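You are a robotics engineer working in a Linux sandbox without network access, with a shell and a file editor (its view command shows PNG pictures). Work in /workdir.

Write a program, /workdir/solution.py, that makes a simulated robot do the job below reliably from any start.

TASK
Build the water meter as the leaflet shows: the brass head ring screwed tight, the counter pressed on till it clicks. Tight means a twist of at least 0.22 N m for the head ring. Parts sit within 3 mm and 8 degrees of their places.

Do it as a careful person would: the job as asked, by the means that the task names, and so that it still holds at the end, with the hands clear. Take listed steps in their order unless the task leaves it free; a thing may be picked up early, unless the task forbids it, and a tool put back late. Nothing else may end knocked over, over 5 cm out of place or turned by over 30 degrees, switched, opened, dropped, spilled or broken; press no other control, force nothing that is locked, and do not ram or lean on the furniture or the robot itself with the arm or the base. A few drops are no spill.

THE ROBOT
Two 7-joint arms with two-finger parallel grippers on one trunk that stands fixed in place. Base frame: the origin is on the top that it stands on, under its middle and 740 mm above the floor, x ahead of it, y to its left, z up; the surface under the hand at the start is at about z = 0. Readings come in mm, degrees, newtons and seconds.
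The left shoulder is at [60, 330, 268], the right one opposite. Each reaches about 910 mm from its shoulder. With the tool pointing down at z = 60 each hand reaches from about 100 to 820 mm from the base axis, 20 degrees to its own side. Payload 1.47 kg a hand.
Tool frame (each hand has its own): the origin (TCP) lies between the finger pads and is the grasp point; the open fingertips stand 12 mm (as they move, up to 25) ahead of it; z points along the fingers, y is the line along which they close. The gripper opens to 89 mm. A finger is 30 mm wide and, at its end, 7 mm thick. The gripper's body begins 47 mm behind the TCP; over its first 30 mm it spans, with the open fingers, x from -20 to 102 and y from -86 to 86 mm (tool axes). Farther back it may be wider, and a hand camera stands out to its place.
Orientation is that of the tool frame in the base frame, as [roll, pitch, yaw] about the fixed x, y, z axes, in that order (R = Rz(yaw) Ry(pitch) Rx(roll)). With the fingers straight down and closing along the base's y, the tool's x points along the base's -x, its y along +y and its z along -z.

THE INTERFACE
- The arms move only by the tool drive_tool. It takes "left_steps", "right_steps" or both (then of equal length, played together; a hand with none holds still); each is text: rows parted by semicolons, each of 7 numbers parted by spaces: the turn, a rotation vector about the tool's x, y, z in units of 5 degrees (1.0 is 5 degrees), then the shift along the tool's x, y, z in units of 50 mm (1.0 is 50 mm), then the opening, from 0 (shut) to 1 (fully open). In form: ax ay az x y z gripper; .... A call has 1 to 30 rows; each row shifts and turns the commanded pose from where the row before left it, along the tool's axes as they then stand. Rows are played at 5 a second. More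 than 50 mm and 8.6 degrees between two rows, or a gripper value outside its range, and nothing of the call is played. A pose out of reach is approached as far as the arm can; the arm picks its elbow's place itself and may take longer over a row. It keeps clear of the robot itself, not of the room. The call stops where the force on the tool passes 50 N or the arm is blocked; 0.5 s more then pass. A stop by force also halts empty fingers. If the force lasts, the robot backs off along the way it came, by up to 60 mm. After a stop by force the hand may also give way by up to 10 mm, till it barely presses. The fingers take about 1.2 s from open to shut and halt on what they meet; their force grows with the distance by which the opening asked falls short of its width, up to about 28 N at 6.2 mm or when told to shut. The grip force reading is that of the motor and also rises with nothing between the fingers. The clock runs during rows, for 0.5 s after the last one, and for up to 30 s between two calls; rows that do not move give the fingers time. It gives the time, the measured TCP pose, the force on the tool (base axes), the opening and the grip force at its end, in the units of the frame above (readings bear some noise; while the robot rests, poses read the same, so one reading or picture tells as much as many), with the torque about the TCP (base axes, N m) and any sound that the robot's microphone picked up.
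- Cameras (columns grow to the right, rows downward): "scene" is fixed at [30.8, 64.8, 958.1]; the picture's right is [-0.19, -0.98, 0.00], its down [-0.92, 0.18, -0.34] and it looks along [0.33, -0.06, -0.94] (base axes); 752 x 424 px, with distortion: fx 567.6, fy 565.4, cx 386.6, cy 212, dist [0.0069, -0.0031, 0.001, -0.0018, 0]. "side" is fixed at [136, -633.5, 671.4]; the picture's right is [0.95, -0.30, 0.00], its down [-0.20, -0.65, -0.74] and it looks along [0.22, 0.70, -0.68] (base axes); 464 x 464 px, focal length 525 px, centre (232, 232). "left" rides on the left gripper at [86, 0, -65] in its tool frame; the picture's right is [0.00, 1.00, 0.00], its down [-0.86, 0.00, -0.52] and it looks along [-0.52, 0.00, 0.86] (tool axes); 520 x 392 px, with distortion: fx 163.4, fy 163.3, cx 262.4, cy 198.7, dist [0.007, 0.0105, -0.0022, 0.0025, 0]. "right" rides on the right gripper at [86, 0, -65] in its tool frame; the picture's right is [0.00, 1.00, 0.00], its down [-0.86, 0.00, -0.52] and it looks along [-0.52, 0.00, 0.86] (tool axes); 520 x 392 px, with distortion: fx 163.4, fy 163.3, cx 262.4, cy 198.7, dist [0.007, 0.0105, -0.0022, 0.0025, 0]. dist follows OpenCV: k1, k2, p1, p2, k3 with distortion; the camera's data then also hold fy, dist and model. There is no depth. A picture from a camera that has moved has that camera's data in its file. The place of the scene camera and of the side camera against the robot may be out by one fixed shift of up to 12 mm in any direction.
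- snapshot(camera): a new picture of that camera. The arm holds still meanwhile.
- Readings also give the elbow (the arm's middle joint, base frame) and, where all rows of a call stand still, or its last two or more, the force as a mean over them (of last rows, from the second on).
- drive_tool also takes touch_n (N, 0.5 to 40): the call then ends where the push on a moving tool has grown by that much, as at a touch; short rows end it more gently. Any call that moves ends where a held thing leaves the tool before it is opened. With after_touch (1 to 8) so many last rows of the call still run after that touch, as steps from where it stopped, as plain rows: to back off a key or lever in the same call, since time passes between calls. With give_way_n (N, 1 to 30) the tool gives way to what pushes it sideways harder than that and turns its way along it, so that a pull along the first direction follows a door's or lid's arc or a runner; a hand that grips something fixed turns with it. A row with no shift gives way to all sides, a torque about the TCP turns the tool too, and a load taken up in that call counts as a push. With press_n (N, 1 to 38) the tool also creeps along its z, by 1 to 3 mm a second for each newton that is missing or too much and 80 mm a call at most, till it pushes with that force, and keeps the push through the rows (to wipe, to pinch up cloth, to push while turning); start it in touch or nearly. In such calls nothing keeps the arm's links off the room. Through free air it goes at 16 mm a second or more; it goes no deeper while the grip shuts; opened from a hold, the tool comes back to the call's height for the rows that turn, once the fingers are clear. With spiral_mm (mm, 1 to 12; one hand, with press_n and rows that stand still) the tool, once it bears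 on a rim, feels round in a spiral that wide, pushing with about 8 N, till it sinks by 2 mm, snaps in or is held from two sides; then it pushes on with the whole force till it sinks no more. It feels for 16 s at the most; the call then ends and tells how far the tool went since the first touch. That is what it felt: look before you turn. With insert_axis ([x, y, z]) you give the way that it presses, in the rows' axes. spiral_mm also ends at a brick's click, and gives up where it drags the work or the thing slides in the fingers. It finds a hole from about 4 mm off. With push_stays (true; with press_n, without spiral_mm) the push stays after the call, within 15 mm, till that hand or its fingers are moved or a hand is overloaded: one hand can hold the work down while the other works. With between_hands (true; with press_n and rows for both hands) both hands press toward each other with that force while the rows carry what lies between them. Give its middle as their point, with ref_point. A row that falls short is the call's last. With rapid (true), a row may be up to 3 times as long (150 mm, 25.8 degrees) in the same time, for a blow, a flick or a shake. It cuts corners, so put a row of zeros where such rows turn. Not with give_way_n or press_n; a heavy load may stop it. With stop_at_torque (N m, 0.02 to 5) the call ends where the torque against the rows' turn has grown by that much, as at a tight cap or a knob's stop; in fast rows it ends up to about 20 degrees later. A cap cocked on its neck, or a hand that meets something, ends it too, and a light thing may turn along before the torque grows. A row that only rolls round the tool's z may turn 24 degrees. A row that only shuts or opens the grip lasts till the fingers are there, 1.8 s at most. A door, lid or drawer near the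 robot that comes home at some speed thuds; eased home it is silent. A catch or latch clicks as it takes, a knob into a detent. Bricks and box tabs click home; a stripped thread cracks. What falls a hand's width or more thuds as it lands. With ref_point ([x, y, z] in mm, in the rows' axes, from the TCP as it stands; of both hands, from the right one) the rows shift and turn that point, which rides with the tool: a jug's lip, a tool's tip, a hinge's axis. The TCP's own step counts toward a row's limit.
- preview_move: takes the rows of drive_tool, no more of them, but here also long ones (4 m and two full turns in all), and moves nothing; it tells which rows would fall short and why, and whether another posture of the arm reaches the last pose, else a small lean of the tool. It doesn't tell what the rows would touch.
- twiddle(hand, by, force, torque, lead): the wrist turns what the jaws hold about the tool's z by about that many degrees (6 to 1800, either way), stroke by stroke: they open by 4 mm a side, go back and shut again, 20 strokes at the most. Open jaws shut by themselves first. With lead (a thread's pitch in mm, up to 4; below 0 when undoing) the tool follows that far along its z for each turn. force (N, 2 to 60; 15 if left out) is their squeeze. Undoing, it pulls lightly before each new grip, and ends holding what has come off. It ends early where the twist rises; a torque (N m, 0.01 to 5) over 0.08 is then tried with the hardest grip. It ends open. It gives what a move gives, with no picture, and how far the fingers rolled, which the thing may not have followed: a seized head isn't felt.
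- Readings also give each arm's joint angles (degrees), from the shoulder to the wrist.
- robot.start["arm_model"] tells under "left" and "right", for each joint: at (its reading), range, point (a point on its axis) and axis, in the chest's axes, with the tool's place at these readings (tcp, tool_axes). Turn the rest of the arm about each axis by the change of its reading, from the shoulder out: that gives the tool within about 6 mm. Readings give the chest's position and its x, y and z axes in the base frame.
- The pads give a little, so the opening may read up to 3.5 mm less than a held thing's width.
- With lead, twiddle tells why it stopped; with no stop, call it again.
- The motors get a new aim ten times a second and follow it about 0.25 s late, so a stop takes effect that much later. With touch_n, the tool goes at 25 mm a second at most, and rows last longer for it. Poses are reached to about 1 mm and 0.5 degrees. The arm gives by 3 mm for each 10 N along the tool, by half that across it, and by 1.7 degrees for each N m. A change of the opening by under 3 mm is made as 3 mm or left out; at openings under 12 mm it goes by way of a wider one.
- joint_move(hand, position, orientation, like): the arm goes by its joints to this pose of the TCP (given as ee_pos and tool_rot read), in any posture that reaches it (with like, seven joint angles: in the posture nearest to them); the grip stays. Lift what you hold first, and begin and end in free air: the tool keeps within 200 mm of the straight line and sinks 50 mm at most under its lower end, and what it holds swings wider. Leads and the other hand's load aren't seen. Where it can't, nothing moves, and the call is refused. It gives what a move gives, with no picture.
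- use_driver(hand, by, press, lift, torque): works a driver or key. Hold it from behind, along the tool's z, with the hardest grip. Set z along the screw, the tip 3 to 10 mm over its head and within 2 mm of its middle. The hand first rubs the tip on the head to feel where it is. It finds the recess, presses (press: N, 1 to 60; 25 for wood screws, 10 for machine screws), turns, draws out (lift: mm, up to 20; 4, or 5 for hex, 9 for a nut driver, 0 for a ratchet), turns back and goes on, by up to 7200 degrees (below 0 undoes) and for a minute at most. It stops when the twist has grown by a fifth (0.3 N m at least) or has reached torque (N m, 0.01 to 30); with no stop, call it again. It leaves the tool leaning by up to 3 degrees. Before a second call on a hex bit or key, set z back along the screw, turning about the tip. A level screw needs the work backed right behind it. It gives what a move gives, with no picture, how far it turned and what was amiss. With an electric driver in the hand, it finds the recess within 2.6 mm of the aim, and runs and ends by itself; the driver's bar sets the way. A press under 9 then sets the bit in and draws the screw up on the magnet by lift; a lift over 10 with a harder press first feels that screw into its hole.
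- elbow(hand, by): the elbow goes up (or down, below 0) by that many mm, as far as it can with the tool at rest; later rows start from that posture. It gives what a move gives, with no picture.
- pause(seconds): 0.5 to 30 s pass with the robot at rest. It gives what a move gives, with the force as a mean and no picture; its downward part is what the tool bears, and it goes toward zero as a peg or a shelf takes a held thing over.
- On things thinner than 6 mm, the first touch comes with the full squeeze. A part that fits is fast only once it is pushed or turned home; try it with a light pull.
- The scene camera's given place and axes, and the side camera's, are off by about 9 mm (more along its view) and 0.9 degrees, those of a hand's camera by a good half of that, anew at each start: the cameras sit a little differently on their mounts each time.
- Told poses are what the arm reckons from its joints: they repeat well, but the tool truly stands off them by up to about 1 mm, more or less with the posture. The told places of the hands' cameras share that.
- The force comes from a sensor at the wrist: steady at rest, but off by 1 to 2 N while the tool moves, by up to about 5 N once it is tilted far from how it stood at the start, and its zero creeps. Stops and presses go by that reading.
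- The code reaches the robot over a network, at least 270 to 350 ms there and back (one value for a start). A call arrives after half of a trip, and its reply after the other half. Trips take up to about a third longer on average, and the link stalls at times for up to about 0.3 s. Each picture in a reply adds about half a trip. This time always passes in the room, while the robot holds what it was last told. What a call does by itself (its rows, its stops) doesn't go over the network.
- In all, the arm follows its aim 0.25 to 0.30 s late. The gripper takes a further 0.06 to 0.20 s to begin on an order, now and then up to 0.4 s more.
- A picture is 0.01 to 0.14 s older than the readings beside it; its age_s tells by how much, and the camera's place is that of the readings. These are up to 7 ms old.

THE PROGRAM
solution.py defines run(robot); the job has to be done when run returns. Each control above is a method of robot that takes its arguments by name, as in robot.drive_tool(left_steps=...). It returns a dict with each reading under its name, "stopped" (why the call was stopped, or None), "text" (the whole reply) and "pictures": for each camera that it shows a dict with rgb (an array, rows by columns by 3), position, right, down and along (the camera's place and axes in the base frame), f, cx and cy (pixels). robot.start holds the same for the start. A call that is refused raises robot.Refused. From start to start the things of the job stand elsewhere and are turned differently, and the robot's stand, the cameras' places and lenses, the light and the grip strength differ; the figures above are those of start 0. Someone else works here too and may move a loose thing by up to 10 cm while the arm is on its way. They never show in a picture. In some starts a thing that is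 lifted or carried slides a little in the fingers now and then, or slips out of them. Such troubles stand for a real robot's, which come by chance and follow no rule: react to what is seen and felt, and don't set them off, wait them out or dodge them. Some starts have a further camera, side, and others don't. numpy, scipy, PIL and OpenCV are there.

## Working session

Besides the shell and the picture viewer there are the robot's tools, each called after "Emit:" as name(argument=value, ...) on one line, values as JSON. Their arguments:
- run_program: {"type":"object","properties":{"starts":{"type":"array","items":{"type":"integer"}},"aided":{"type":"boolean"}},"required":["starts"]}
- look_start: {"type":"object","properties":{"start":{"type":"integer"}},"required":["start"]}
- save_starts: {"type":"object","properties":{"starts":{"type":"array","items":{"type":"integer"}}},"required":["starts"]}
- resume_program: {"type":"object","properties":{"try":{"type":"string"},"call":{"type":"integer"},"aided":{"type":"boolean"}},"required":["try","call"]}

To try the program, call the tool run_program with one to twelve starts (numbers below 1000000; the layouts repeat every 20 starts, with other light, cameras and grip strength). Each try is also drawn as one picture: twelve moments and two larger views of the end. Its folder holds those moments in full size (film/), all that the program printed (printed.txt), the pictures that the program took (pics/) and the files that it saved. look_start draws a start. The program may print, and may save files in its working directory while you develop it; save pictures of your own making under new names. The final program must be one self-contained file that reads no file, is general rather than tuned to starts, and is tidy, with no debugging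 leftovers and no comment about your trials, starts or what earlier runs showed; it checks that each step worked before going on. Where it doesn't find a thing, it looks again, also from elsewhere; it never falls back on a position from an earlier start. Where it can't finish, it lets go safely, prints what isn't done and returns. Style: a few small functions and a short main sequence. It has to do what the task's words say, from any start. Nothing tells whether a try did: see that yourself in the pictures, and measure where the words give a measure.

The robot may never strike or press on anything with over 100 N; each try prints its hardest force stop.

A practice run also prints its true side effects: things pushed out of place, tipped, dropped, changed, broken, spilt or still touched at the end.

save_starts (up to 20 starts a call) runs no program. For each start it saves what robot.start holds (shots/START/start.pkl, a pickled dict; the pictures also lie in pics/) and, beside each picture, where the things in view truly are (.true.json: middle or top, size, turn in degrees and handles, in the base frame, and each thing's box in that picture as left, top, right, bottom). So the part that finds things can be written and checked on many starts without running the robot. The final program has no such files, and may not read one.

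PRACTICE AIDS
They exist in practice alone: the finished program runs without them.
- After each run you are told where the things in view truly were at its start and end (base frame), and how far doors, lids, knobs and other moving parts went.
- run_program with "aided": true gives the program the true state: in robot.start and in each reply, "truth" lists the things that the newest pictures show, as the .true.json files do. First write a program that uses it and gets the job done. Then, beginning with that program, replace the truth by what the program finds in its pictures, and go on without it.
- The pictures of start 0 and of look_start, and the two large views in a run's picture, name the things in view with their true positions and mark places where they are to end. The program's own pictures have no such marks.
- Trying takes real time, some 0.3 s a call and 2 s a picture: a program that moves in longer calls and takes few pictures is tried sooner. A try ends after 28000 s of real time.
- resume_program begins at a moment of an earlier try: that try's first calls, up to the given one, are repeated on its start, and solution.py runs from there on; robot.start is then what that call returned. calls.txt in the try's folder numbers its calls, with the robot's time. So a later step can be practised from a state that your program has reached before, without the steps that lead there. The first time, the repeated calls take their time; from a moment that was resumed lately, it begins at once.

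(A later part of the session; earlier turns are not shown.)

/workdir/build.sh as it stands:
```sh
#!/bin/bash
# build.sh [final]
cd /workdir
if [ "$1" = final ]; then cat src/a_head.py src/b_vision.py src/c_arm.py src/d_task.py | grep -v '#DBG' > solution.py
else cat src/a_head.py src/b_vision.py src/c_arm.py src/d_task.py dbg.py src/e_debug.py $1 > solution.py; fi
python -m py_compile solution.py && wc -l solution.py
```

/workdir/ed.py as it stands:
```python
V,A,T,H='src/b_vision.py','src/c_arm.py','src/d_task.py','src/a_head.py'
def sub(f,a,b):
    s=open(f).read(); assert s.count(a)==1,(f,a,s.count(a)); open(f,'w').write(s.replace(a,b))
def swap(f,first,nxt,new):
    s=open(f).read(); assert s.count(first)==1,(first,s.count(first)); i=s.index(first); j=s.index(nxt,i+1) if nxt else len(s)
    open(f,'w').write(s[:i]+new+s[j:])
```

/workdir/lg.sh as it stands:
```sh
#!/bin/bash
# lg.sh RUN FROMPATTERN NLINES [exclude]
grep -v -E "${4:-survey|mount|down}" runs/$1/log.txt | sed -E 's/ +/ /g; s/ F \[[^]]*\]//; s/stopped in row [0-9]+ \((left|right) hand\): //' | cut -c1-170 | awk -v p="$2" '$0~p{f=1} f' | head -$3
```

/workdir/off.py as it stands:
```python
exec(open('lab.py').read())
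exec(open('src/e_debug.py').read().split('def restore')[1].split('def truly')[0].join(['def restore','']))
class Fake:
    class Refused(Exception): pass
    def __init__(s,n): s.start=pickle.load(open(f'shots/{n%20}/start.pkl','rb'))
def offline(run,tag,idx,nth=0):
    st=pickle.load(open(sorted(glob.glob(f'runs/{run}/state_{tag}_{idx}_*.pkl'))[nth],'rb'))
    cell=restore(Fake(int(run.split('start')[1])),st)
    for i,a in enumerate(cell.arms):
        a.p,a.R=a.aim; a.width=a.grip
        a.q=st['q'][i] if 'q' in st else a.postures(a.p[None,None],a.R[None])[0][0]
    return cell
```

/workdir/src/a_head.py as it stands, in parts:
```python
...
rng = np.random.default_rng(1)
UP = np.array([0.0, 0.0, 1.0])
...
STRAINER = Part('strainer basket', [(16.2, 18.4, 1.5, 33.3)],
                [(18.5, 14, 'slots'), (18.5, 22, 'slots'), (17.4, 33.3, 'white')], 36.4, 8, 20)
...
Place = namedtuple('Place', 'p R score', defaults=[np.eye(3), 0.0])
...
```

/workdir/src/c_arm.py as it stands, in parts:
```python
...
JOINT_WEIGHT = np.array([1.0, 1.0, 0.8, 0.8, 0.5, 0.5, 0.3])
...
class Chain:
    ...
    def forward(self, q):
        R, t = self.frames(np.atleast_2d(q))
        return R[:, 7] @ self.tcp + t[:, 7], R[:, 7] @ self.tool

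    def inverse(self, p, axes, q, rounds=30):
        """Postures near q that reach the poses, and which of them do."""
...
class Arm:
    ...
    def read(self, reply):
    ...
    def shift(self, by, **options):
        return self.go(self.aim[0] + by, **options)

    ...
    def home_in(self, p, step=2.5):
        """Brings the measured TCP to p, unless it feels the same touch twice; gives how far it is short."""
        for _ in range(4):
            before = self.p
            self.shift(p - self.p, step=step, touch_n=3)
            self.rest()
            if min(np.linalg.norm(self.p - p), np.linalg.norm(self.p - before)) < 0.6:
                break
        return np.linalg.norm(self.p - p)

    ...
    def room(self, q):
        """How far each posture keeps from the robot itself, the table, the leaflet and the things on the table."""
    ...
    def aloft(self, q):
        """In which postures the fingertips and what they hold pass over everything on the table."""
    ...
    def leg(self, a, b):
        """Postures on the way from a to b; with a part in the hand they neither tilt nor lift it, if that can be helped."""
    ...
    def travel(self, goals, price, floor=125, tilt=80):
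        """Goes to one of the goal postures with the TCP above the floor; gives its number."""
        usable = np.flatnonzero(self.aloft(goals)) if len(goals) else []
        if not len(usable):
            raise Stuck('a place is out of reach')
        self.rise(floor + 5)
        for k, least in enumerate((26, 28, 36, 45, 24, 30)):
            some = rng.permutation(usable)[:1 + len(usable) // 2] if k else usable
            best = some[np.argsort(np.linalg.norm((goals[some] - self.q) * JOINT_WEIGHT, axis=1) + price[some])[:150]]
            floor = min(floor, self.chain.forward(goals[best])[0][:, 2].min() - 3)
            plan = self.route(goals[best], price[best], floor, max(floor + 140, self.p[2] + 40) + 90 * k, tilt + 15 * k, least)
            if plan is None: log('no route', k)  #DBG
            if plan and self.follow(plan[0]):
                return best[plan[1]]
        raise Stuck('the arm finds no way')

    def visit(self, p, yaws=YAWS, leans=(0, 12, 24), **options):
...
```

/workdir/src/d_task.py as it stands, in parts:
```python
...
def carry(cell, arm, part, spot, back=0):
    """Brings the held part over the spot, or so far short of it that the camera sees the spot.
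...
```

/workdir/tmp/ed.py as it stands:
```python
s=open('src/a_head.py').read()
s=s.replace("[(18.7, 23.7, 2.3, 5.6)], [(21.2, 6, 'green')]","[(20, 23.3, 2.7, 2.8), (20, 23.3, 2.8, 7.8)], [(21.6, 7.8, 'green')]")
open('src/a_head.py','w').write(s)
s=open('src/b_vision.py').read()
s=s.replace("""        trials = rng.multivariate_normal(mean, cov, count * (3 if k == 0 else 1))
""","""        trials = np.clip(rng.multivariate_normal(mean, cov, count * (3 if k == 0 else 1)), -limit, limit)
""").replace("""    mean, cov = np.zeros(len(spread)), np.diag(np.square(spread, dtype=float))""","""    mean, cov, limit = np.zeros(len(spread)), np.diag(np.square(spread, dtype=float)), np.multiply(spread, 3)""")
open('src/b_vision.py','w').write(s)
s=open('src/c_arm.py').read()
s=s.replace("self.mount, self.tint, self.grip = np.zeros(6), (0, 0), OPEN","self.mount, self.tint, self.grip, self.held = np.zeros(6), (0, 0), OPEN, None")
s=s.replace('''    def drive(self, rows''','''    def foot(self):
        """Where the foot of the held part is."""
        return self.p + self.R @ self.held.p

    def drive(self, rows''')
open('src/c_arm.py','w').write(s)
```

```bash
cd /workdir && ./lg.sh 073_start103 "v020 find chamber c q 0.41" 42 "survey|down|posture" | uniq -c | cut -c5-150; ./lg.sh 073_start106 "mark grip strainer" 16 "survey|down" | cut -c1-120
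```

```text
  1 v020 find chamber c q 0.41 p [-100.1 -342.4 3. ] t 0 err [-493.1 -347.4 -1.9] tt 0
  2 refused [ 86. 109. -134. 151. 58. 127. -56.] [52.01] True
  1 refused [ 86. 109. -134. 151. 58. 127. -66.] [52.02] True
  3 refused [ 86. 109. -134. 151. 58. 127. -56.] [52.01] True
  1 STUCK the arm finds no way
  1 == mark build chamber cover 377.3
  1 v023 seated chamber c q 0.19 p [ 355.4 -115.8 53.8] t 0 err [ -37.6 -120.8 48.9] tt 0
  1 v024 find chamber c q 0.74 p [397.4 6.1 3. ] t 0 err [ 4.4 1.1 -1.9] tt 0
  1 approach left tried 1 trouble 1092.0 1747.0 price 642.0 [-0. -0. -1.] [ -0. -0. -24.99] room [105.1] [129. 30. -89. 136. 40. 51. 12.] 34.0
  1 v026 level chamber c q 0.96 p [393.4 5. 5.6] t 0 err [ 35.4 -71. 0.7] tt 0 [1.75 0.18] 0.97
  1 STUCK the chamber cover has moved
  1 == mark build chamber cover 405.6
  1 v027 seated chamber c q 0.16 p [ 354.4 -116.5 52.5] t 0 err [ -3.6 -192.5 47.6] tt 0
  1 mount left [ 0.59 3.11 -3.23 -0.05 0.02 -0.01] [ 0.06 -0.02]
  1 mount right [ 2.15 3.42 7.66 -0.15 -0.2 0.21] [ 0.07 -0.03]
  1 v028 find chamber c q 2.01 p [358.8 75.7 26.8] t 176 err [ 0.9 -1.3 -4.3] tt 0
  1 v031 rests chamber c q 1.65 p [357.5 75.8 4.5] t 1 err [-0.5 -0.3 -0.4] tt 0 4 [-0. -0.01 1. ]
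  1 approach left tried 1 trouble 1146.0 1729.0 price 696.0 [ 0. -0. -1.] [ -0. -0. -24.99] room [113.87] [ 78. -18. -41. 153. -17. 42. -148.] 55.
  1 v033 level chamber c q 2.56 p [357.8 75.4 3.5] t 0 err [-0.2 -0.6 -1.4] tt 0 [2.25 2.88] 1.0
  1 v034 level chamber c q 2.29 p [357.5 75.7 4.3] t 0 err [-0.5 -0.3 -0.6] tt 0 [2.24 2.86 1.86] 1.01
  1 == mark grip chamber cover 539.5
  1 v035 same chamber c q 1.81 p [372.6 -82.3 87.7] t 0 err [-0.4 -0.3 -1.2] tt 1
  1 v035 slid chamber c q 1.99 p [374.3 -79.3 90.4] t 18 err [-0.6 -0.7 0.8] tt 1
  1 v035 meter body q 1.33 p [ 353.2 -117.5 0. ] t 0 err [ 0.2 -0.5 0. ] tt 0
  1 == mark lower chamber cover 567.5
  1  miss 21.2
  1  * 571.1 left [ 353.4 -117.4 95.4] w 20.0 "touch
  2  miss -1.1
  1  true release ([353.0, -118.0, 70.0], [57.0, 83.0], 0) tcp [ 353.5 -117.4 95.5] w 20.0 27.9
  1 v036 seated chamber c q 1.94 p [ 353.5 -118.1 55.8] t 0 err [ 0.5 -0.1 -1.1] tt 0
  1 == mark fasten chamber cover 578.8
  1 == mark build sealing ring 578.8
  1 v037 find sealing r q 1.82 p [ 252.5 -315.1 3. ] t 0 err [-2.5 0.9 -2.1] tt 0
  1 approach right tried 2 trouble 353.0 1202.0 price -26.0 [-0.4 0.14 -0.91] [ 13.5 21.7 -23.53] room [100.1] [ 87. -64. -78. 154. -42. 78. -107.
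  1 v039 level sealing r q 2.60 p [ 253.7 -314.9 6.6] t 0 err [-1.3 1.1 1.5] tt 0 [2.51 2.72] 1.01
  1 v040 level sealing r q 2.61 p [ 253.5 -315.1 6.6] t 0 err [-1.5 0.9 1.5] tt 0 [2.51 2.72 2.78] 1.01
  1 == mark grip sealing ring 624.6
  1 v041 same sealing r q 1.29 p [ 352.3 -154.6 98.5] t 0 err [-1.7 -0.6 -1.6] tt 10
== mark grip strainer basket 123.2
no route 0
 posture [ 27. -13. -11. 2. -12. -9. 25.] 1.0
 posture [10. -6. -3. 1. -4. -4. 10.] 0.0
 posture [14. -8. -3. 1. -5. -6. 13.] 0.0
 posture [10. -8. -1. 1. -4. -5. 11.] 1.0
 posture [ 14. -11. -2. 2. -7. -8. 15.] 1.0
 posture [ 17. -12. -4. 2. -8. -8. 17.] 0.0
 posture [ 13. -1. -10. 0. -4. -2. 6.] 1.0
 posture [10. 0. -9. 0. -2. -0. 2.] 1.0
 posture [ 15. 0. -15. -0. 0. -0. -0.] 1.0
 posture [ 21. -4. -24. -1. 8. 1. -8.] 1.0
 * 190.5 left [337.5 136.9 145.2] w 14.5 'the held thing left the tool
 posture [-8. 1. 6. 1. -2. -1. 12.] 21.0
STUCK the strainer basket slipped out
== mark build strainer basket 199.0
```

```bash
cd /workdir && cat > e1.py <<'E'
from ed import *
sub(A,"""        for _ in range(4):
            before = self.p
            self.shift(p - self.p, step=step, touch_n=3)""","""        for touch in range(3, 9):
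            before = self.p
            self.shift(p - self.p, step=step, touch_n=touch)""")
sub(A,"""            some = rng.permutation(usable)[:1 + len(usable) // 2] if k else usable
            best = some[np.argsort(np.linalg.norm((goals[some] - self.q) * JOINT_WEIGHT, axis=1) + price[some])[:150]]
""","""            best = usable[np.argsort(np.linalg.norm((goals[usable] - self.q) * JOINT_WEIGHT, axis=1) + price[usable])[:150]]
""")
sub(A,"""                return best[plan[1]]
""","""                return best[plan[1]]
            price = price + 300 * (np.abs(goals - goals[best[plan[1] if plan else 0]])[:, :6].max(1) < 25)
""")
E
python e1.py; grep approach runs/073_start106/log.txt | head -2; cat > ul.py <<'E'
exec(open('off.py').read())
cell=offline('073_start106','grip',0); arm=cell.arms[0]; part=STRAINER
arm.width=part.width; pl=cell.places[part.name]
arm.held=Place((pl.p-arm.p)@arm.R, arm.R.T)
p=arm.p+UP*70; q,ok=arm.chain.inverse(p[None],arm.R[None],arm.q[None]); arm.q=q[0]; arm.p=p; print(arm.q.round(),ok,arm.p,arm.room(q))
def travel(goals,price,floor,tilt):
    d=np.linalg.norm((goals-arm.q)*JOINT_WEIGHT,axis=1); o=np.argsort(d+price)
    print(len(goals),floor,tilt)
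    for i in o[[0,1,5,10,20,40,80,120,150]]:
        L=arm.leg(arm.q,goals[i]); p,R=arm.chain.forward(L)
        print(goals[i].round(),d[i].round(),price[i].round(),'room',arm.room(L).min().round(),p[arm.room(L).argmin()].round(),'aloft',arm.aloft(L).all(),'z',p[:,2].min().round(),p[:,2].max().round(),'tilt',np.degrees(np.arccos(-R[:,2,2])).max().round())
arm.travel=travel
carry(cell,arm,part,cell.centre+UP*part.seat,back=40)
E
python ul.py
```

```text
approach left tried 8 trouble 702.0 926.0 price 353.0 [ 0.  0. -1.] [ -0.    -0.   -24.21] room [40.64] [137. -16. -31. 152. 168. -43. 156.] 102.0
approach left tried 1 trouble 462.0 1637.0 price 86.0 [-0.  0. -1.] [ -0.    -0.   -24.21] room [112.86] [ 85. -37. -50. 159. -35.  53.   6.] 47.0
[133. -30. -22. 162. 165. -47. 164.] [ True] [ 37.09 195.85 120.63] [36.61]
361 112.0485194678333 30.0
[ 40.  20.  33. 114. 166. -50. 160.] 121.0 -450.0 room 8.0 [106.  84. 120.] aloft True z 120.0 121.0 tilt 11.0
[ 40.  20.  33. 114. 166. -50. 160.] 121.0 -450.0 room 8.0 [106.  84. 120.] aloft True z 120.0 121.0 tilt 11.0
[ 40.  20.  33. 114. 166. -50. 160.] 121.0 -450.0 room 8.0 [106.  84. 120.] aloft True z 120.0 121.0 tilt 11.0
[ 40.  21.  31. 111. 166. -51. 139.] 121.0 -450.0 room 8.0 [105.  84. 120.] aloft True z 120.0 121.0 tilt 11.0
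[ 42.  23.  29. 108. 166. -52. 117.] 122.0 -450.0 room 7.0 [102.  84. 120.] aloft True z 120.0 121.0 tilt nan
[ 54.  32.  27.  95. 163. -57. -14.] 132.0 -450.0 room -23.0 [ 88.  52. 120.] aloft True z 120.0 121.0 tilt 12.0
[ 45.  27.  26. 103. 166. -54.  87.] 124.0 -388.0 room 1.0 [ 99.  76. 120.] aloft True z 120.0 121.0 tilt 11.0
[ -73.  -36.  119.  107. -143.  -59.   50.] 286.0 -450.0 room -48.0 [  13. -251.  329.] aloft True z 120.0 684.0 tilt 123.0
[-164.  -37. -114.  111.  140.  -59.  141.] 308.0 -450.0 room -53.0 [-95.  -0. 120.] aloft True z 120.0 121.0 tilt 0.0/workdir/ul.py:11: RuntimeWarning: invalid value encountered in arccos
  print(goals[i].round(),d[i].round(),price[i].round(),'room',arm.room(L).min().round(),p[arm.room(L).argmin()].round(),'aloft',arm.aloft(L).all(),'z',p[:,2].min().round(),p[:,2].max().round(),'tilt',np.degrees(np.arccos(-R[:,2,2])).max().round())
```

```bash
cd /workdir && ./build.sh
```

```text
1250 solution.py
```

Emit:
run_program(starts=[11,101,105,107,108,109,110,112], aided=true)

```text
start 11: the program ran to its end; ended at 915 s after 492 calls; force stops 0; side effects: none; picture: runs/074_start11/film.png
truly, at the start (base frame, mm): water meter body middle [290.0, 9.0, 22.0], turned -165.0 degrees; strainer basket middle [250.0, 194.0, 22.0], turned 69.0 degrees; measuring chamber middle [345.0, 324.0, 26.0], turned -100.0 degrees; impeller middle [204.0, 234.0, 29.0], turned -10.0 degrees; chamber cover middle [329.0, 180.0, 18.0], turned -94.0 degrees; sealing ring middle [240.0, -321.0, 9.0], turned -76.0 degrees; head ring middle [385.0, -365.0, 22.0], turned 18.0 degrees; counter middle [363.0, -234.0, 17.0], turned -63.0 degrees; water meter leaflet middle [579.0, 24.0, 133.0], turned -90.0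 degrees; meter insert tray middle [293.0, 238.0, 6.0], turned -94.0 degrees; meter head tray middle [302.0, -296.0, 6.0], turned -78.0 degrees
truly, at the end (base frame, mm): water meter body middle [288.0, 9.0, 22.0], turned -165.0 degrees; strainer basket middle [288.0, 8.0, 36.0], turned 156.0 degrees; measuring chamber middle [288.0, 9.0, 42.0], turned -166.0 degrees; impeller middle [288.0, 9.0, 50.0], turned 28.0 degrees; chamber cover middle [288.0, 9.0, 70.0], turned -152.0 degrees; sealing ring middle [288.0, 9.0, 48.0], turned -158.0 degrees; head ring middle [288.0, 9.0, 54.0], turned -17.0 degrees; counter middle [288.0, 9.0, 83.0], turned -134.0 degrees; meter head tray middle [302.0, -296.0, 6.0], turned -78.0 degrees; meter insert tray middle [293.0, 238.0, 6.0], turned -94.0 degrees
Setback: the measuring chamber slipped out.
Setback: the measuring chamber has moved.
Setback: the head ring has moved.
The meter is built.

start 101: the program ran to its end; ended at 725 s after 389 calls; force stops 0; side effects: none; picture: runs/074_start101/film.png
truly, at the start (base frame, mm): water meter body middle [256.0, 232.0, 22.0], turned 167.0 degrees; strainer basket middle [62.0, 460.0, 17.0], turned -57.0 degrees; measuring chamber middle [290.0, 374.0, 26.0], turned -134.0 degrees; impeller middle [182.0, 406.0, 29.0], turned 47.0 degrees; chamber cover middle [411.0, 353.0, 13.0], turned 132.0 degrees; sealing ring middle [220.0, 9.0, 9.0], turned 20.0 degrees; head ring middle [299.0, -141.0, 22.0], turned 161.0 degrees; counter middle [377.0, -123.0, 17.0], turned 27.0 degrees; water meter leaflet middle [562.0, 254.0, 133.0], turned -93.0 degrees; meter insert tray middle [270.0, 470.0, 6.0], turned -90.0 degrees; meter head tray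 middle [289.0, -55.0, 6.0], turned -81.0 degrees
truly, at the end (base frame, mm): water meter body middle [256.0, 232.0, 22.0], turned 167.0 degrees; strainer basket middle [256.0, 232.0, 36.0], turned -103.0 degrees; measuring chamber middle [257.0, 231.0, 42.0], turned 175.0 degrees; impeller middle [257.0, 231.0, 50.0], turned 50.0 degrees; chamber cover middle [257.0, 232.0, 70.0], turned 112.0 degrees; sealing ring middle [257.0, 232.0, 48.0], turned -82.0 degrees; head ring middle [256.0, 232.0, 54.0], turned -101.0 degrees; counter middle [257.0, 232.0, 83.0], turned -33.0 degrees; meter insert tray middle [270.0, 470.0, 6.0], turned -90.0 degrees; water meter leaflet middle [562.0, 254.0, 133.0], turned -93.0 degrees
The meter is built.

start 105: the program ran to its end; ended at 713 s after 414 calls; force stops 0; side effects: none; picture: runs/074_start105/film.png
truly, at the start (base frame, mm): water meter body middle [267.0, -72.0, 22.0], turned -34.0 degrees; strainer basket middle [129.0, 239.0, 17.0], turned -65.0 degrees; measuring chamber middle [281.0, 209.0, 26.0], turned -171.0 degrees; impeller middle [227.0, 238.0, 29.0], turned -73.0 degrees; chamber cover middle [312.0, 134.0, 18.0], turned 110.0 degrees; sealing ring middle [161.0, -328.0, 9.0], turned -107.0 degrees; head ring middle [242.0, -224.0, 22.0], turned 109.0 degrees; counter middle [279.0, -381.0, 17.0], turned 77.0 degrees; water meter leaflet middle [553.0, -119.0, 133.0], turned -94.0 degrees; meter head tray middle [241.0, -313.0, 6.0], turned -93.0 degrees; meter insert tray middle [286.0, 162.0, 6.0], turned -89.0 degrees
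truly, at the end (base frame, mm): water meter body middle [267.0, -72.0, 22.0], turned -34.0 degrees; strainer basket middle [267.0, -72.0, 37.0], turned -115.0 degrees; measuring chamber middle [268.0, -72.0, 42.0], turned 90.0 degrees; impeller middle [268.0, -71.0, 50.0], turned -85.0 degrees; chamber cover middle [268.0, -71.0, 70.0], turned 50.0 degrees; sealing ring middle [192.0, -187.0, 14.0], turned -138.0 degrees; head ring middle [242.0, -224.0, 22.0], turned 109.0 degrees; counter middle [279.0, -381.0, 17.0], turned 77.0 degrees; meter head tray middle [241.0, -313.0, 6.0], turned -93.0 degrees; meter insert tray middle [286.0, 162.0, 6.0], turned -89.0 degrees
Setback: the sealing ring has shifted in the fingers.
Setback: the sealing ring slipped out.
Setback: the sealing ring slipped out.
Setback: the sealing ring is not gripped as it should be.
Setback: the sealing ring slipped out.
Setback: the sealing ring is not gripped as it should be.
Setback: the sealing ring slipped out.
Setback: the sealing ring is not gripped as it should be.
Setback: the sealing ring slipped out.
Not done: sealing ring, head ring, counter

start 107: the program ran to its end; ended at 773 s after 400 calls; force stops 0; side effects: none; picture: runs/074_start107/film.png
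truly, at the start (base frame, mm): water meter body middle [237.0, -16.0, 22.0], turned -165.0 degrees; strainer basket middle [66.0, 159.0, 17.0], turned 66.0 degrees; measuring chamber middle [409.0, 270.0, 26.0], turned 180.0 degrees; impeller middle [135.0, 155.0, 24.0], turned -84.0 degrees; chamber cover middle [421.0, 189.0, 18.0], turned 83.0 degrees; sealing ring middle [238.0, -233.0, 9.0], turned -108.0 degrees; head ring middle [397.0, -273.0, 22.0], turned -100.0 degrees; counter middle [345.0, -377.0, 17.0], turned -166.0 degrees; meter head tray middle [323.0, -285.0, 6.0], turned -73.0 degrees; meter insert tray middle [330.0, 209.0, 6.0], turned -86.0 degrees; water meter leaflet middle [601.0, 75.0, 133.0], turned -93.0 degrees
truly, at the end (base frame, mm): water meter body middle [235.0, -18.0, 22.0], turned -164.0 degrees; strainer basket middle [235.0, -18.0, 36.0], turned -143.0 degrees; measuring chamber middle [235.0, -19.0, 42.0], turned 127.0 degrees; impeller middle [234.0, -18.0, 50.0], turned -105.0 degrees; chamber cover middle [235.0, -18.0, 70.0], turned 115.0 degrees; sealing ring middle [235.0, -18.0, 48.0], turned -149.0 degrees; head ring middle [235.0, -18.0, 54.0], turned -47.0 degrees; counter middle [235.0, -18.0, 83.0], turned -90.0 degrees; meter head tray middle [324.0, -285.0, 6.0], turned -73.0 degrees; meter insert tray middle [330.0, 209.0, 6.0], turned -86.0 degrees
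The meter is built.

start 108: the program ran to its end; ended at 817 s after 444 calls; force stops 0; side effects: none; picture: runs/074_start108/film.png
truly, at the start (base frame, mm): water meter body middle [363.0, -23.0, 22.0], turned 136.0 degrees; strainer basket middle [192.0, 197.0, 17.0], turned 6.0 degrees; measuring chamber middle [357.0, 264.0, 26.0], turned -149.0 degrees; impeller middle [274.0, 244.0, 29.0], turned 39.0 degrees; chamber cover middle [424.0, 144.0, 18.0], turned -119.0 degrees; sealing ring middle [211.0, -253.0, 9.0], turned -120.0 degrees; head ring middle [365.0, -310.0, 22.0], turned 111.0 degrees; counter middle [302.0, -395.0, 17.0], turned 92.0 degrees; meter insert tray middle [351.0, 245.0, 6.0], turned -92.0 degrees; water meter leaflet middle [613.0, 59.0, 133.0], turned -92.0 degrees; meter head tray middle [297.0, -299.0, 6.0], turned -79.0 degrees
truly, at the end (base frame, mm): water meter body middle [362.0, -22.0, 22.0], turned 136.0 degrees; strainer basket middle [362.0, -22.0, 36.0], turned -3.0 degrees; measuring chamber middle [362.0, -21.0, 42.0], turned 178.0 degrees; impeller middle [362.0, -21.0, 50.0], turned 9.0 degrees; chamber cover middle [362.0, -22.0, 70.0], turned -152.0 degrees; sealing ring middle [362.0, -22.0, 48.0], turned 167.0 degrees; head ring middle [362.0, -22.0, 54.0], turned 170.0 degrees; counter middle [362.0, -22.0, 83.0], turned 131.0 degrees; meter head tray middle [297.0, -299.0, 6.0], turned -79.0 degrees; meter insert tray middle [351.0, 245.0, 6.0], turned -92.0 degrees
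Setback: the chamber cover has moved.
The meter is built.

start 109: the program ran to its end; ended at 757 s after 412 calls; force stops 0; side effects: none; picture: runs/074_start109/film.png
truly, at the start (base frame, mm): water meter body middle [262.0, -160.0, 22.0], turned -179.0 degrees; strainer basket middle [81.0, 108.0, 17.0], turned 79.0 degrees; measuring chamber middle [220.0, 69.0, 26.0], turned 15.0 degrees; impeller middle [173.0, 37.0, 29.0], turned 81.0 degrees; chamber cover middle [284.0, 15.0, 18.0], turned -132.0 degrees; sealing ring middle [56.0, -421.0, 4.0], turned 45.0 degrees; head ring middle [297.0, -463.0, 22.0], turned 103.0 degrees; counter middle [246.0, -379.0, 17.0], turned -112.0 degrees; water meter leaflet middle [515.0, -164.0, 133.0], turned -89.0 degrees; meter insert tray middle [210.0, 38.0, 6.0], turned -90.0 degrees; meter head tray middle [237.0, -449.0, 6.0], turned -95.0 degrees
truly, at the end (base frame, mm): water meter body middle [262.0, -160.0, 22.0], turned -179.0 degrees; strainer basket middle [262.0, -161.0, 36.0], turned -171.0 degrees; measuring chamber middle [263.0, -161.0, 42.0], turned -2.0 degrees; impeller middle [263.0, -161.0, 50.0], turned 94.0 degrees; chamber cover middle [262.0, -161.0, 70.0], turned -153.0 degrees; sealing ring middle [262.0, -161.0, 48.0], turned 118.0 degrees; head ring middle [262.0, -160.0, 54.0], turned 65.0 degrees; counter middle [262.0, -161.0, 83.0], turned -63.0 degrees; meter head tray middle [237.0, -449.0, 6.0], turned -95.0 degrees; water meter leaflet middle [515.0, -164.0, 133.0], turned -89.0 degrees
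Setback: the strainer basket slipped out.
The meter is built.

start 110: the program ran to its end; ended at 900 s after 456 calls; force stops 0; side effects: none; picture: runs/074_start110/film.png
truly, at the start (base frame, mm): water meter body middle [279.0, -126.0, 22.0], turned 33.0 degrees; strainer basket middle [112.0, 89.0, 17.0], turned -54.0 degrees; measuring chamber middle [345.0, 196.0, 26.0], turned -2.0 degrees; impeller middle [266.0, 161.0, 29.0], turned -161.0 degrees; chamber cover middle [430.0, 51.0, 18.0], turned 33.0 degrees; sealing ring middle [162.0, -324.0, 4.0], turned 46.0 degrees; head ring middle [417.0, -473.0, 22.0], turned -58.0 degrees; counter middle [310.0, -351.0, 17.0], turned 67.0 degrees; meter head tray middle [346.0, -391.0, 6.0], turned -84.0 degrees; water meter leaflet middle [592.0, -17.0, 133.0], turned -92.0 degrees; meter insert tray middle [336.0, 146.0, 6.0], turned -85.0 degrees
truly, at the end (base frame, mm): water meter body middle [279.0, -126.0, 22.0], turned 33.0 degrees; strainer basket middle [280.0, -126.0, 36.0], turned 160.0 degrees; measuring chamber middle [280.0, -126.0, 42.0], turned -51.0 degrees; impeller middle [280.0, -126.0, 50.0], turned -107.0 degrees; chamber cover middle [280.0, -125.0, 70.0], turned 33.0 degrees; sealing ring middle [280.0, -126.0, 48.0], turned 18.0 degrees; head ring middle [279.0, -126.0, 54.0], turned -41.0 degrees; counter middle [280.0, -125.0, 83.0], turned 128.0 degrees; meter head tray middle [346.0, -391.0, 6.0], turned -84.0 degrees; meter insert tray middle [336.0, 146.0, 6.0], turned -85.0 degrees
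Setback: the impeller does not go in.
The meter is built.

start 112: the program ran to its end; ended at 664 s after 345 calls; force stops 0; side effects: none; picture: runs/074_start112/film.png
truly, at the start (base frame, mm): water meter body middle [293.0, -172.0, 22.0], turned -113.0 degrees; strainer basket middle [271.0, 190.0, 22.0], turned 39.0 degrees; measuring chamber middle [301.0, 28.0, 26.0], turned 113.0 degrees; impeller middle [264.0, 112.0, 29.0], turned -14.0 degrees; chamber cover middle [412.0, 52.0, 18.0], turned 50.0 degrees; sealing ring middle [145.0, -434.0, 4.0], turned -143.0 degrees; head ring middle [388.0, -381.0, 22.0], turned -172.0 degrees; counter middle [343.0, -462.0, 17.0], turned -13.0 degrees; meter head tray middle [320.0, -410.0, 6.0], turned -90.0 degrees; water meter leaflet middle [624.0, -251.0, 133.0], turned -90.0 degrees; meter insert tray middle [327.0, 82.0, 6.0], turned -100.0 degrees
truly, at the end (base frame, mm): water meter body middle [294.0, -172.0, 22.0], turned -113.0 degrees; strainer basket middle [294.0, -172.0, 36.0], turned -21.0 degrees; measuring chamber middle [294.0, -171.0, 42.0], turned 73.0 degrees; impeller middle [294.0, -171.0, 50.0], turned -52.0 degrees; chamber cover middle [293.0, -172.0, 70.0], turned 69.0 degrees; sealing ring middle [293.0, -172.0, 48.0], turned -13.0 degrees; head ring middle [294.0, -172.0, 54.0], turned -123.0 degrees; counter middle [293.0, -172.0, 83.0], turned 96.0 degrees; meter head tray middle [320.0, -410.0, 6.0], turned -90.0 degrees; water meter leaflet middle [624.0, -251.0, 133.0], turned -90.0 degrees
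The meter is built.
```

```bash
cd /workdir && ./lg.sh 074_start105 "mark build sealing" 60 "survey|mount|posture|seated|caught"; echo; ./lg.sh 074_start110 "mark build impeller" 36 "survey|mount|posture"
```

```text
== mark build sealing ring 364.3
v025 find sealing r q 2.23 p [ 161.7 -327.9 3. ] t 0 err [ 0.7 0.1 -2.1] tt 0
approach right tried 6 trouble 853.0 2862.0 price 475.0 [-0.37 0.44 -0.82] [ 13.5 21.7 -23.53] room [89.84] [ 58. -100. -83. 157. -52. 102. -87.] 62.0
v027 level sealing r q 2.16 p [ 161.4 -328.4 5.1] t 0 err [ 0.4 -0.4 0. ] tt 0 [2.25 2.03] 0.98
down [-0.2 0.2 -0.4]
v028 level sealing r q 2.05 p [ 161.6 -328.4 6. ] t 0 err [ 0.6 -0.4 0.9] tt 0 [2.25 2.06 2. ] 1.0
== mark grip sealing ring 407.1
v029 same sealing r q 0.67 p [ 269.8 -105.4 98.5] t 0 err [-0.2 -0.4 7.4] tt 14
v029 slid sealing r q 1.31 p [ 271.6 -105.2 98.4] t 21 err [ 0.2 -0.1 7. ] tt 14
STUCK the sealing ring has shifted in the fingers
 * 431.3 right [ 178. -313.1 109.6] w 3.6 "touch
 * 437.4 right [ 176.5 -312. 39.6] w 0.0 "touch
STUCK the sealing ring slipped out
== mark build sealing ring 439.9
v032 find sealing r q 1.87 p [ 158.6 -329.8 3. ] t 0 err [-1.4 -0.8 -5.1] tt 8
approach right tried 11 trouble 1398.0 3847.0 price 1057.0 [-0.37 -0.44 -0.82] [ 13.5 -21.7 -23.53] room [86.4] [ 87. -53. -69. 158. -48. 97. -167.] 46.0
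v034 level sealing r q 1.73 p [ 160.4 -330. 6.5] t 0 err [ 0.4 -1. -1.6] tt 8 [1.9 1.57] 1.02
down [0.5 0.1 0.1]
v035 level sealing r q 1.68 p [ 160.3 -329.7 6.6] t 0 err [ 0.3 -0.7 -1.5] tt 8 [1.91 1.59 1.64] 1.03
== mark grip sealing ring 487.2
 * 498.0 right [ 205.1 -198.9 130. ] w 0.0 'the held thing left the tool
STUCK the sealing ring slipped out
== mark build sealing ring 499.2
v038 find sealing r q 1.34 p [ 192.6 -188.6 3. ] t 0 err [ 0.6 -1.6 -8.1] tt 29
approach right tried 2 trouble 697.0 2406.0 price 318.0 [-0.42 -0.07 -0.91] [ 13.5 21.7 -23.53] room [71.18] [ 121. -78. -80. 147. -51. 91. -103.] 13.0
v040 level sealing r q 1.70 p [ 192.7 -188.7 6.6] t 0 err [ 0.7 -1.7 -4.5] tt 29 [1.95 2.03] 1.19
down [ 0.1 -0. -0.3]
v041 level sealing r q 1.69 p [ 194.1 -189.1 0.4] t 0 err [ 2.1 -2.1 -10.7] tt 29 [1.24 2.22 1.88] 1.06
== mark grip sealing ring 593.4
STUCK the sealing ring is not gripped as it should be
STUCK the sealing ring slipped out
== mark build sealing ring 601.3
v044 find sealing r q 1.07 p [ 194.5 -185.1 3. ] t 0 err [ 2.5 1.9 -8.1] tt 29
approach right tried 5 trouble 680.0 2074.0 price 85.0 [ 0.37 -0.21 -0.91] [ 13.5 -21.7 -23.53] room [69.14] [141. -99. -70. 162. -87. 126. 148.] 22.0
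v046 level sealing r q 1.65 p [ 189. -187.6 6.6] t 0 err [-3. -0.6 -4.5] tt 29 [1.74 1.97] 1.12
down [0.3 0.5 0.3]
v047 level sealing r q 1.57 p [ 188.2 -187.9 6.5] t 0 err [-3.8 -0.9 -4.6] tt 29 [1.73 2.05 1.45] 1.09
== mark grip sealing ring 649.5
STUCK the sealing ring is not gripped as it should be
STUCK the sealing ring slipped out
== mark build sealing ring 656.7
v050 find sealing r q 1.14 p [ 188.4 -186.8 3. ] t 0 err [-3.6 0.2 -7.1] tt 29
approach right tried 2 trouble 813.0 2291.0 price 470.0 [-0.42 0. -0.91] [ 13.5 21.7 -23.53] room [70.68] [121. -95. -80. 147. -58. 100. -88.] 13.0
v052 level sealing r q 1.87 p [ 192.1 -188.8 6.6] t 0 err [ 0.1 -1.8 -3.5] tt 29 [1.77 2.23] 1.11
down [ 0.6 -0.3 0.1]
v053 level sealing r q 1.84 p [ 193.4 -189.4 1.2] t 0 err [ 1.4 -2.4 -8.9] tt 29 [1.32 2.47 2.1 ] 1.05
== mark grip sealing ring 701.4
STUCK the sealing ring is not gripped as it should be
STUCK the sealing ring slipped out

== mark build impeller 209.1
v013 find impeller q 1.37 p [264.7 161.8 3. ] t 0 err [-1.3 0.8 -2.6] tt 0
approach left tried 1 trouble 954.0 1918.0 price 504.0 [-0. 0. -1.] [ -0. -0. -24.89] room [122.53] [ 36. -21. -0. 156. 0. 46. 6.] 50.0
v015 level impeller q 1.15 p [263.5 161.9 2.3] t 0 err [-2.5 0.9 -3.3] tt 0 [1.04 1.47] 1.12
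down [-0.1 0.1 0.2]
v016 level impeller q 1.16 p [263.4 162.1 2.6] t 0 err [-2.6 1.1 -3. ] tt 0 [1.03 1.47 1.4 ] 1.14
== mark grip impeller 235.7
v017 same impeller q 1.11 p [265.7 -87.5 78.9] t 0 err [-1.3 3.5 -2.7] tt 0
v017 slid impeller q 1.13 p [265.9 -87.9 79.1] t 0 err [-1. 3. -2.5] tt 0
v017 meter body q 1.33 p [ 280.1 -125.6 0. ] t 0 err [1.1 0.4 0. ] tt 0
== mark lower impeller 254.8
 miss 42.7
 * 257.0 left [ 280.4 -127.5 122.7] w 10.8 "touch
 miss 33.9
 miss 31.3
v018 same impeller q 0.99 p [272.8 -84.2 78.9] t 0 err [-1.2 6.7 -3.7] tt 6
v018 slid impeller q 1.05 p [273.3 -87. 81.8] t 0 err [-0.6 3.9 -0.8] tt 6
v018 meter body q 1.34 p [ 279.9 -125.6 0. ] t 0 err [0.9 0.4 0. ] tt 0
== mark lower impeller 284.6
 miss 43.1
 * 287.1 left [ 280.7 -129.4 121.1] w 10.8 "touch
 miss 32.3
 miss 30.5
v019 same impeller q 0.91 p [272.6 -84. 78.2] t 0 err [-0.4 9. -5.4] tt 10
v019 slid impeller q 0.94 p [272.9 -88. 81.8] t 0 err [-0. 5. -1.8] tt 10
v019 meter body q 1.35 p [ 279.8 -125. 0. ] t 0 err [0.8 1. 0. ] tt 0
== mark lower impeller 326.8
 miss 42.8
 * 329.3 left [ 280.5 -129.4 119.6] w 10.8 "touch
 miss 30.8
 miss 27.8
STUCK the impeller does not go in
 * 361.2 left [266.7 158.7 64.9] w 10.8 "touch
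 * 363.8 left [266.6 159. 64.6] w 10.8 "touch
 true release ([269.0, 155.0, 30.0], [4.0, 56.0], 10) tcp [266.6 158.9 64.6] w 10.8 27.2
== mark build impeller 370.3
```

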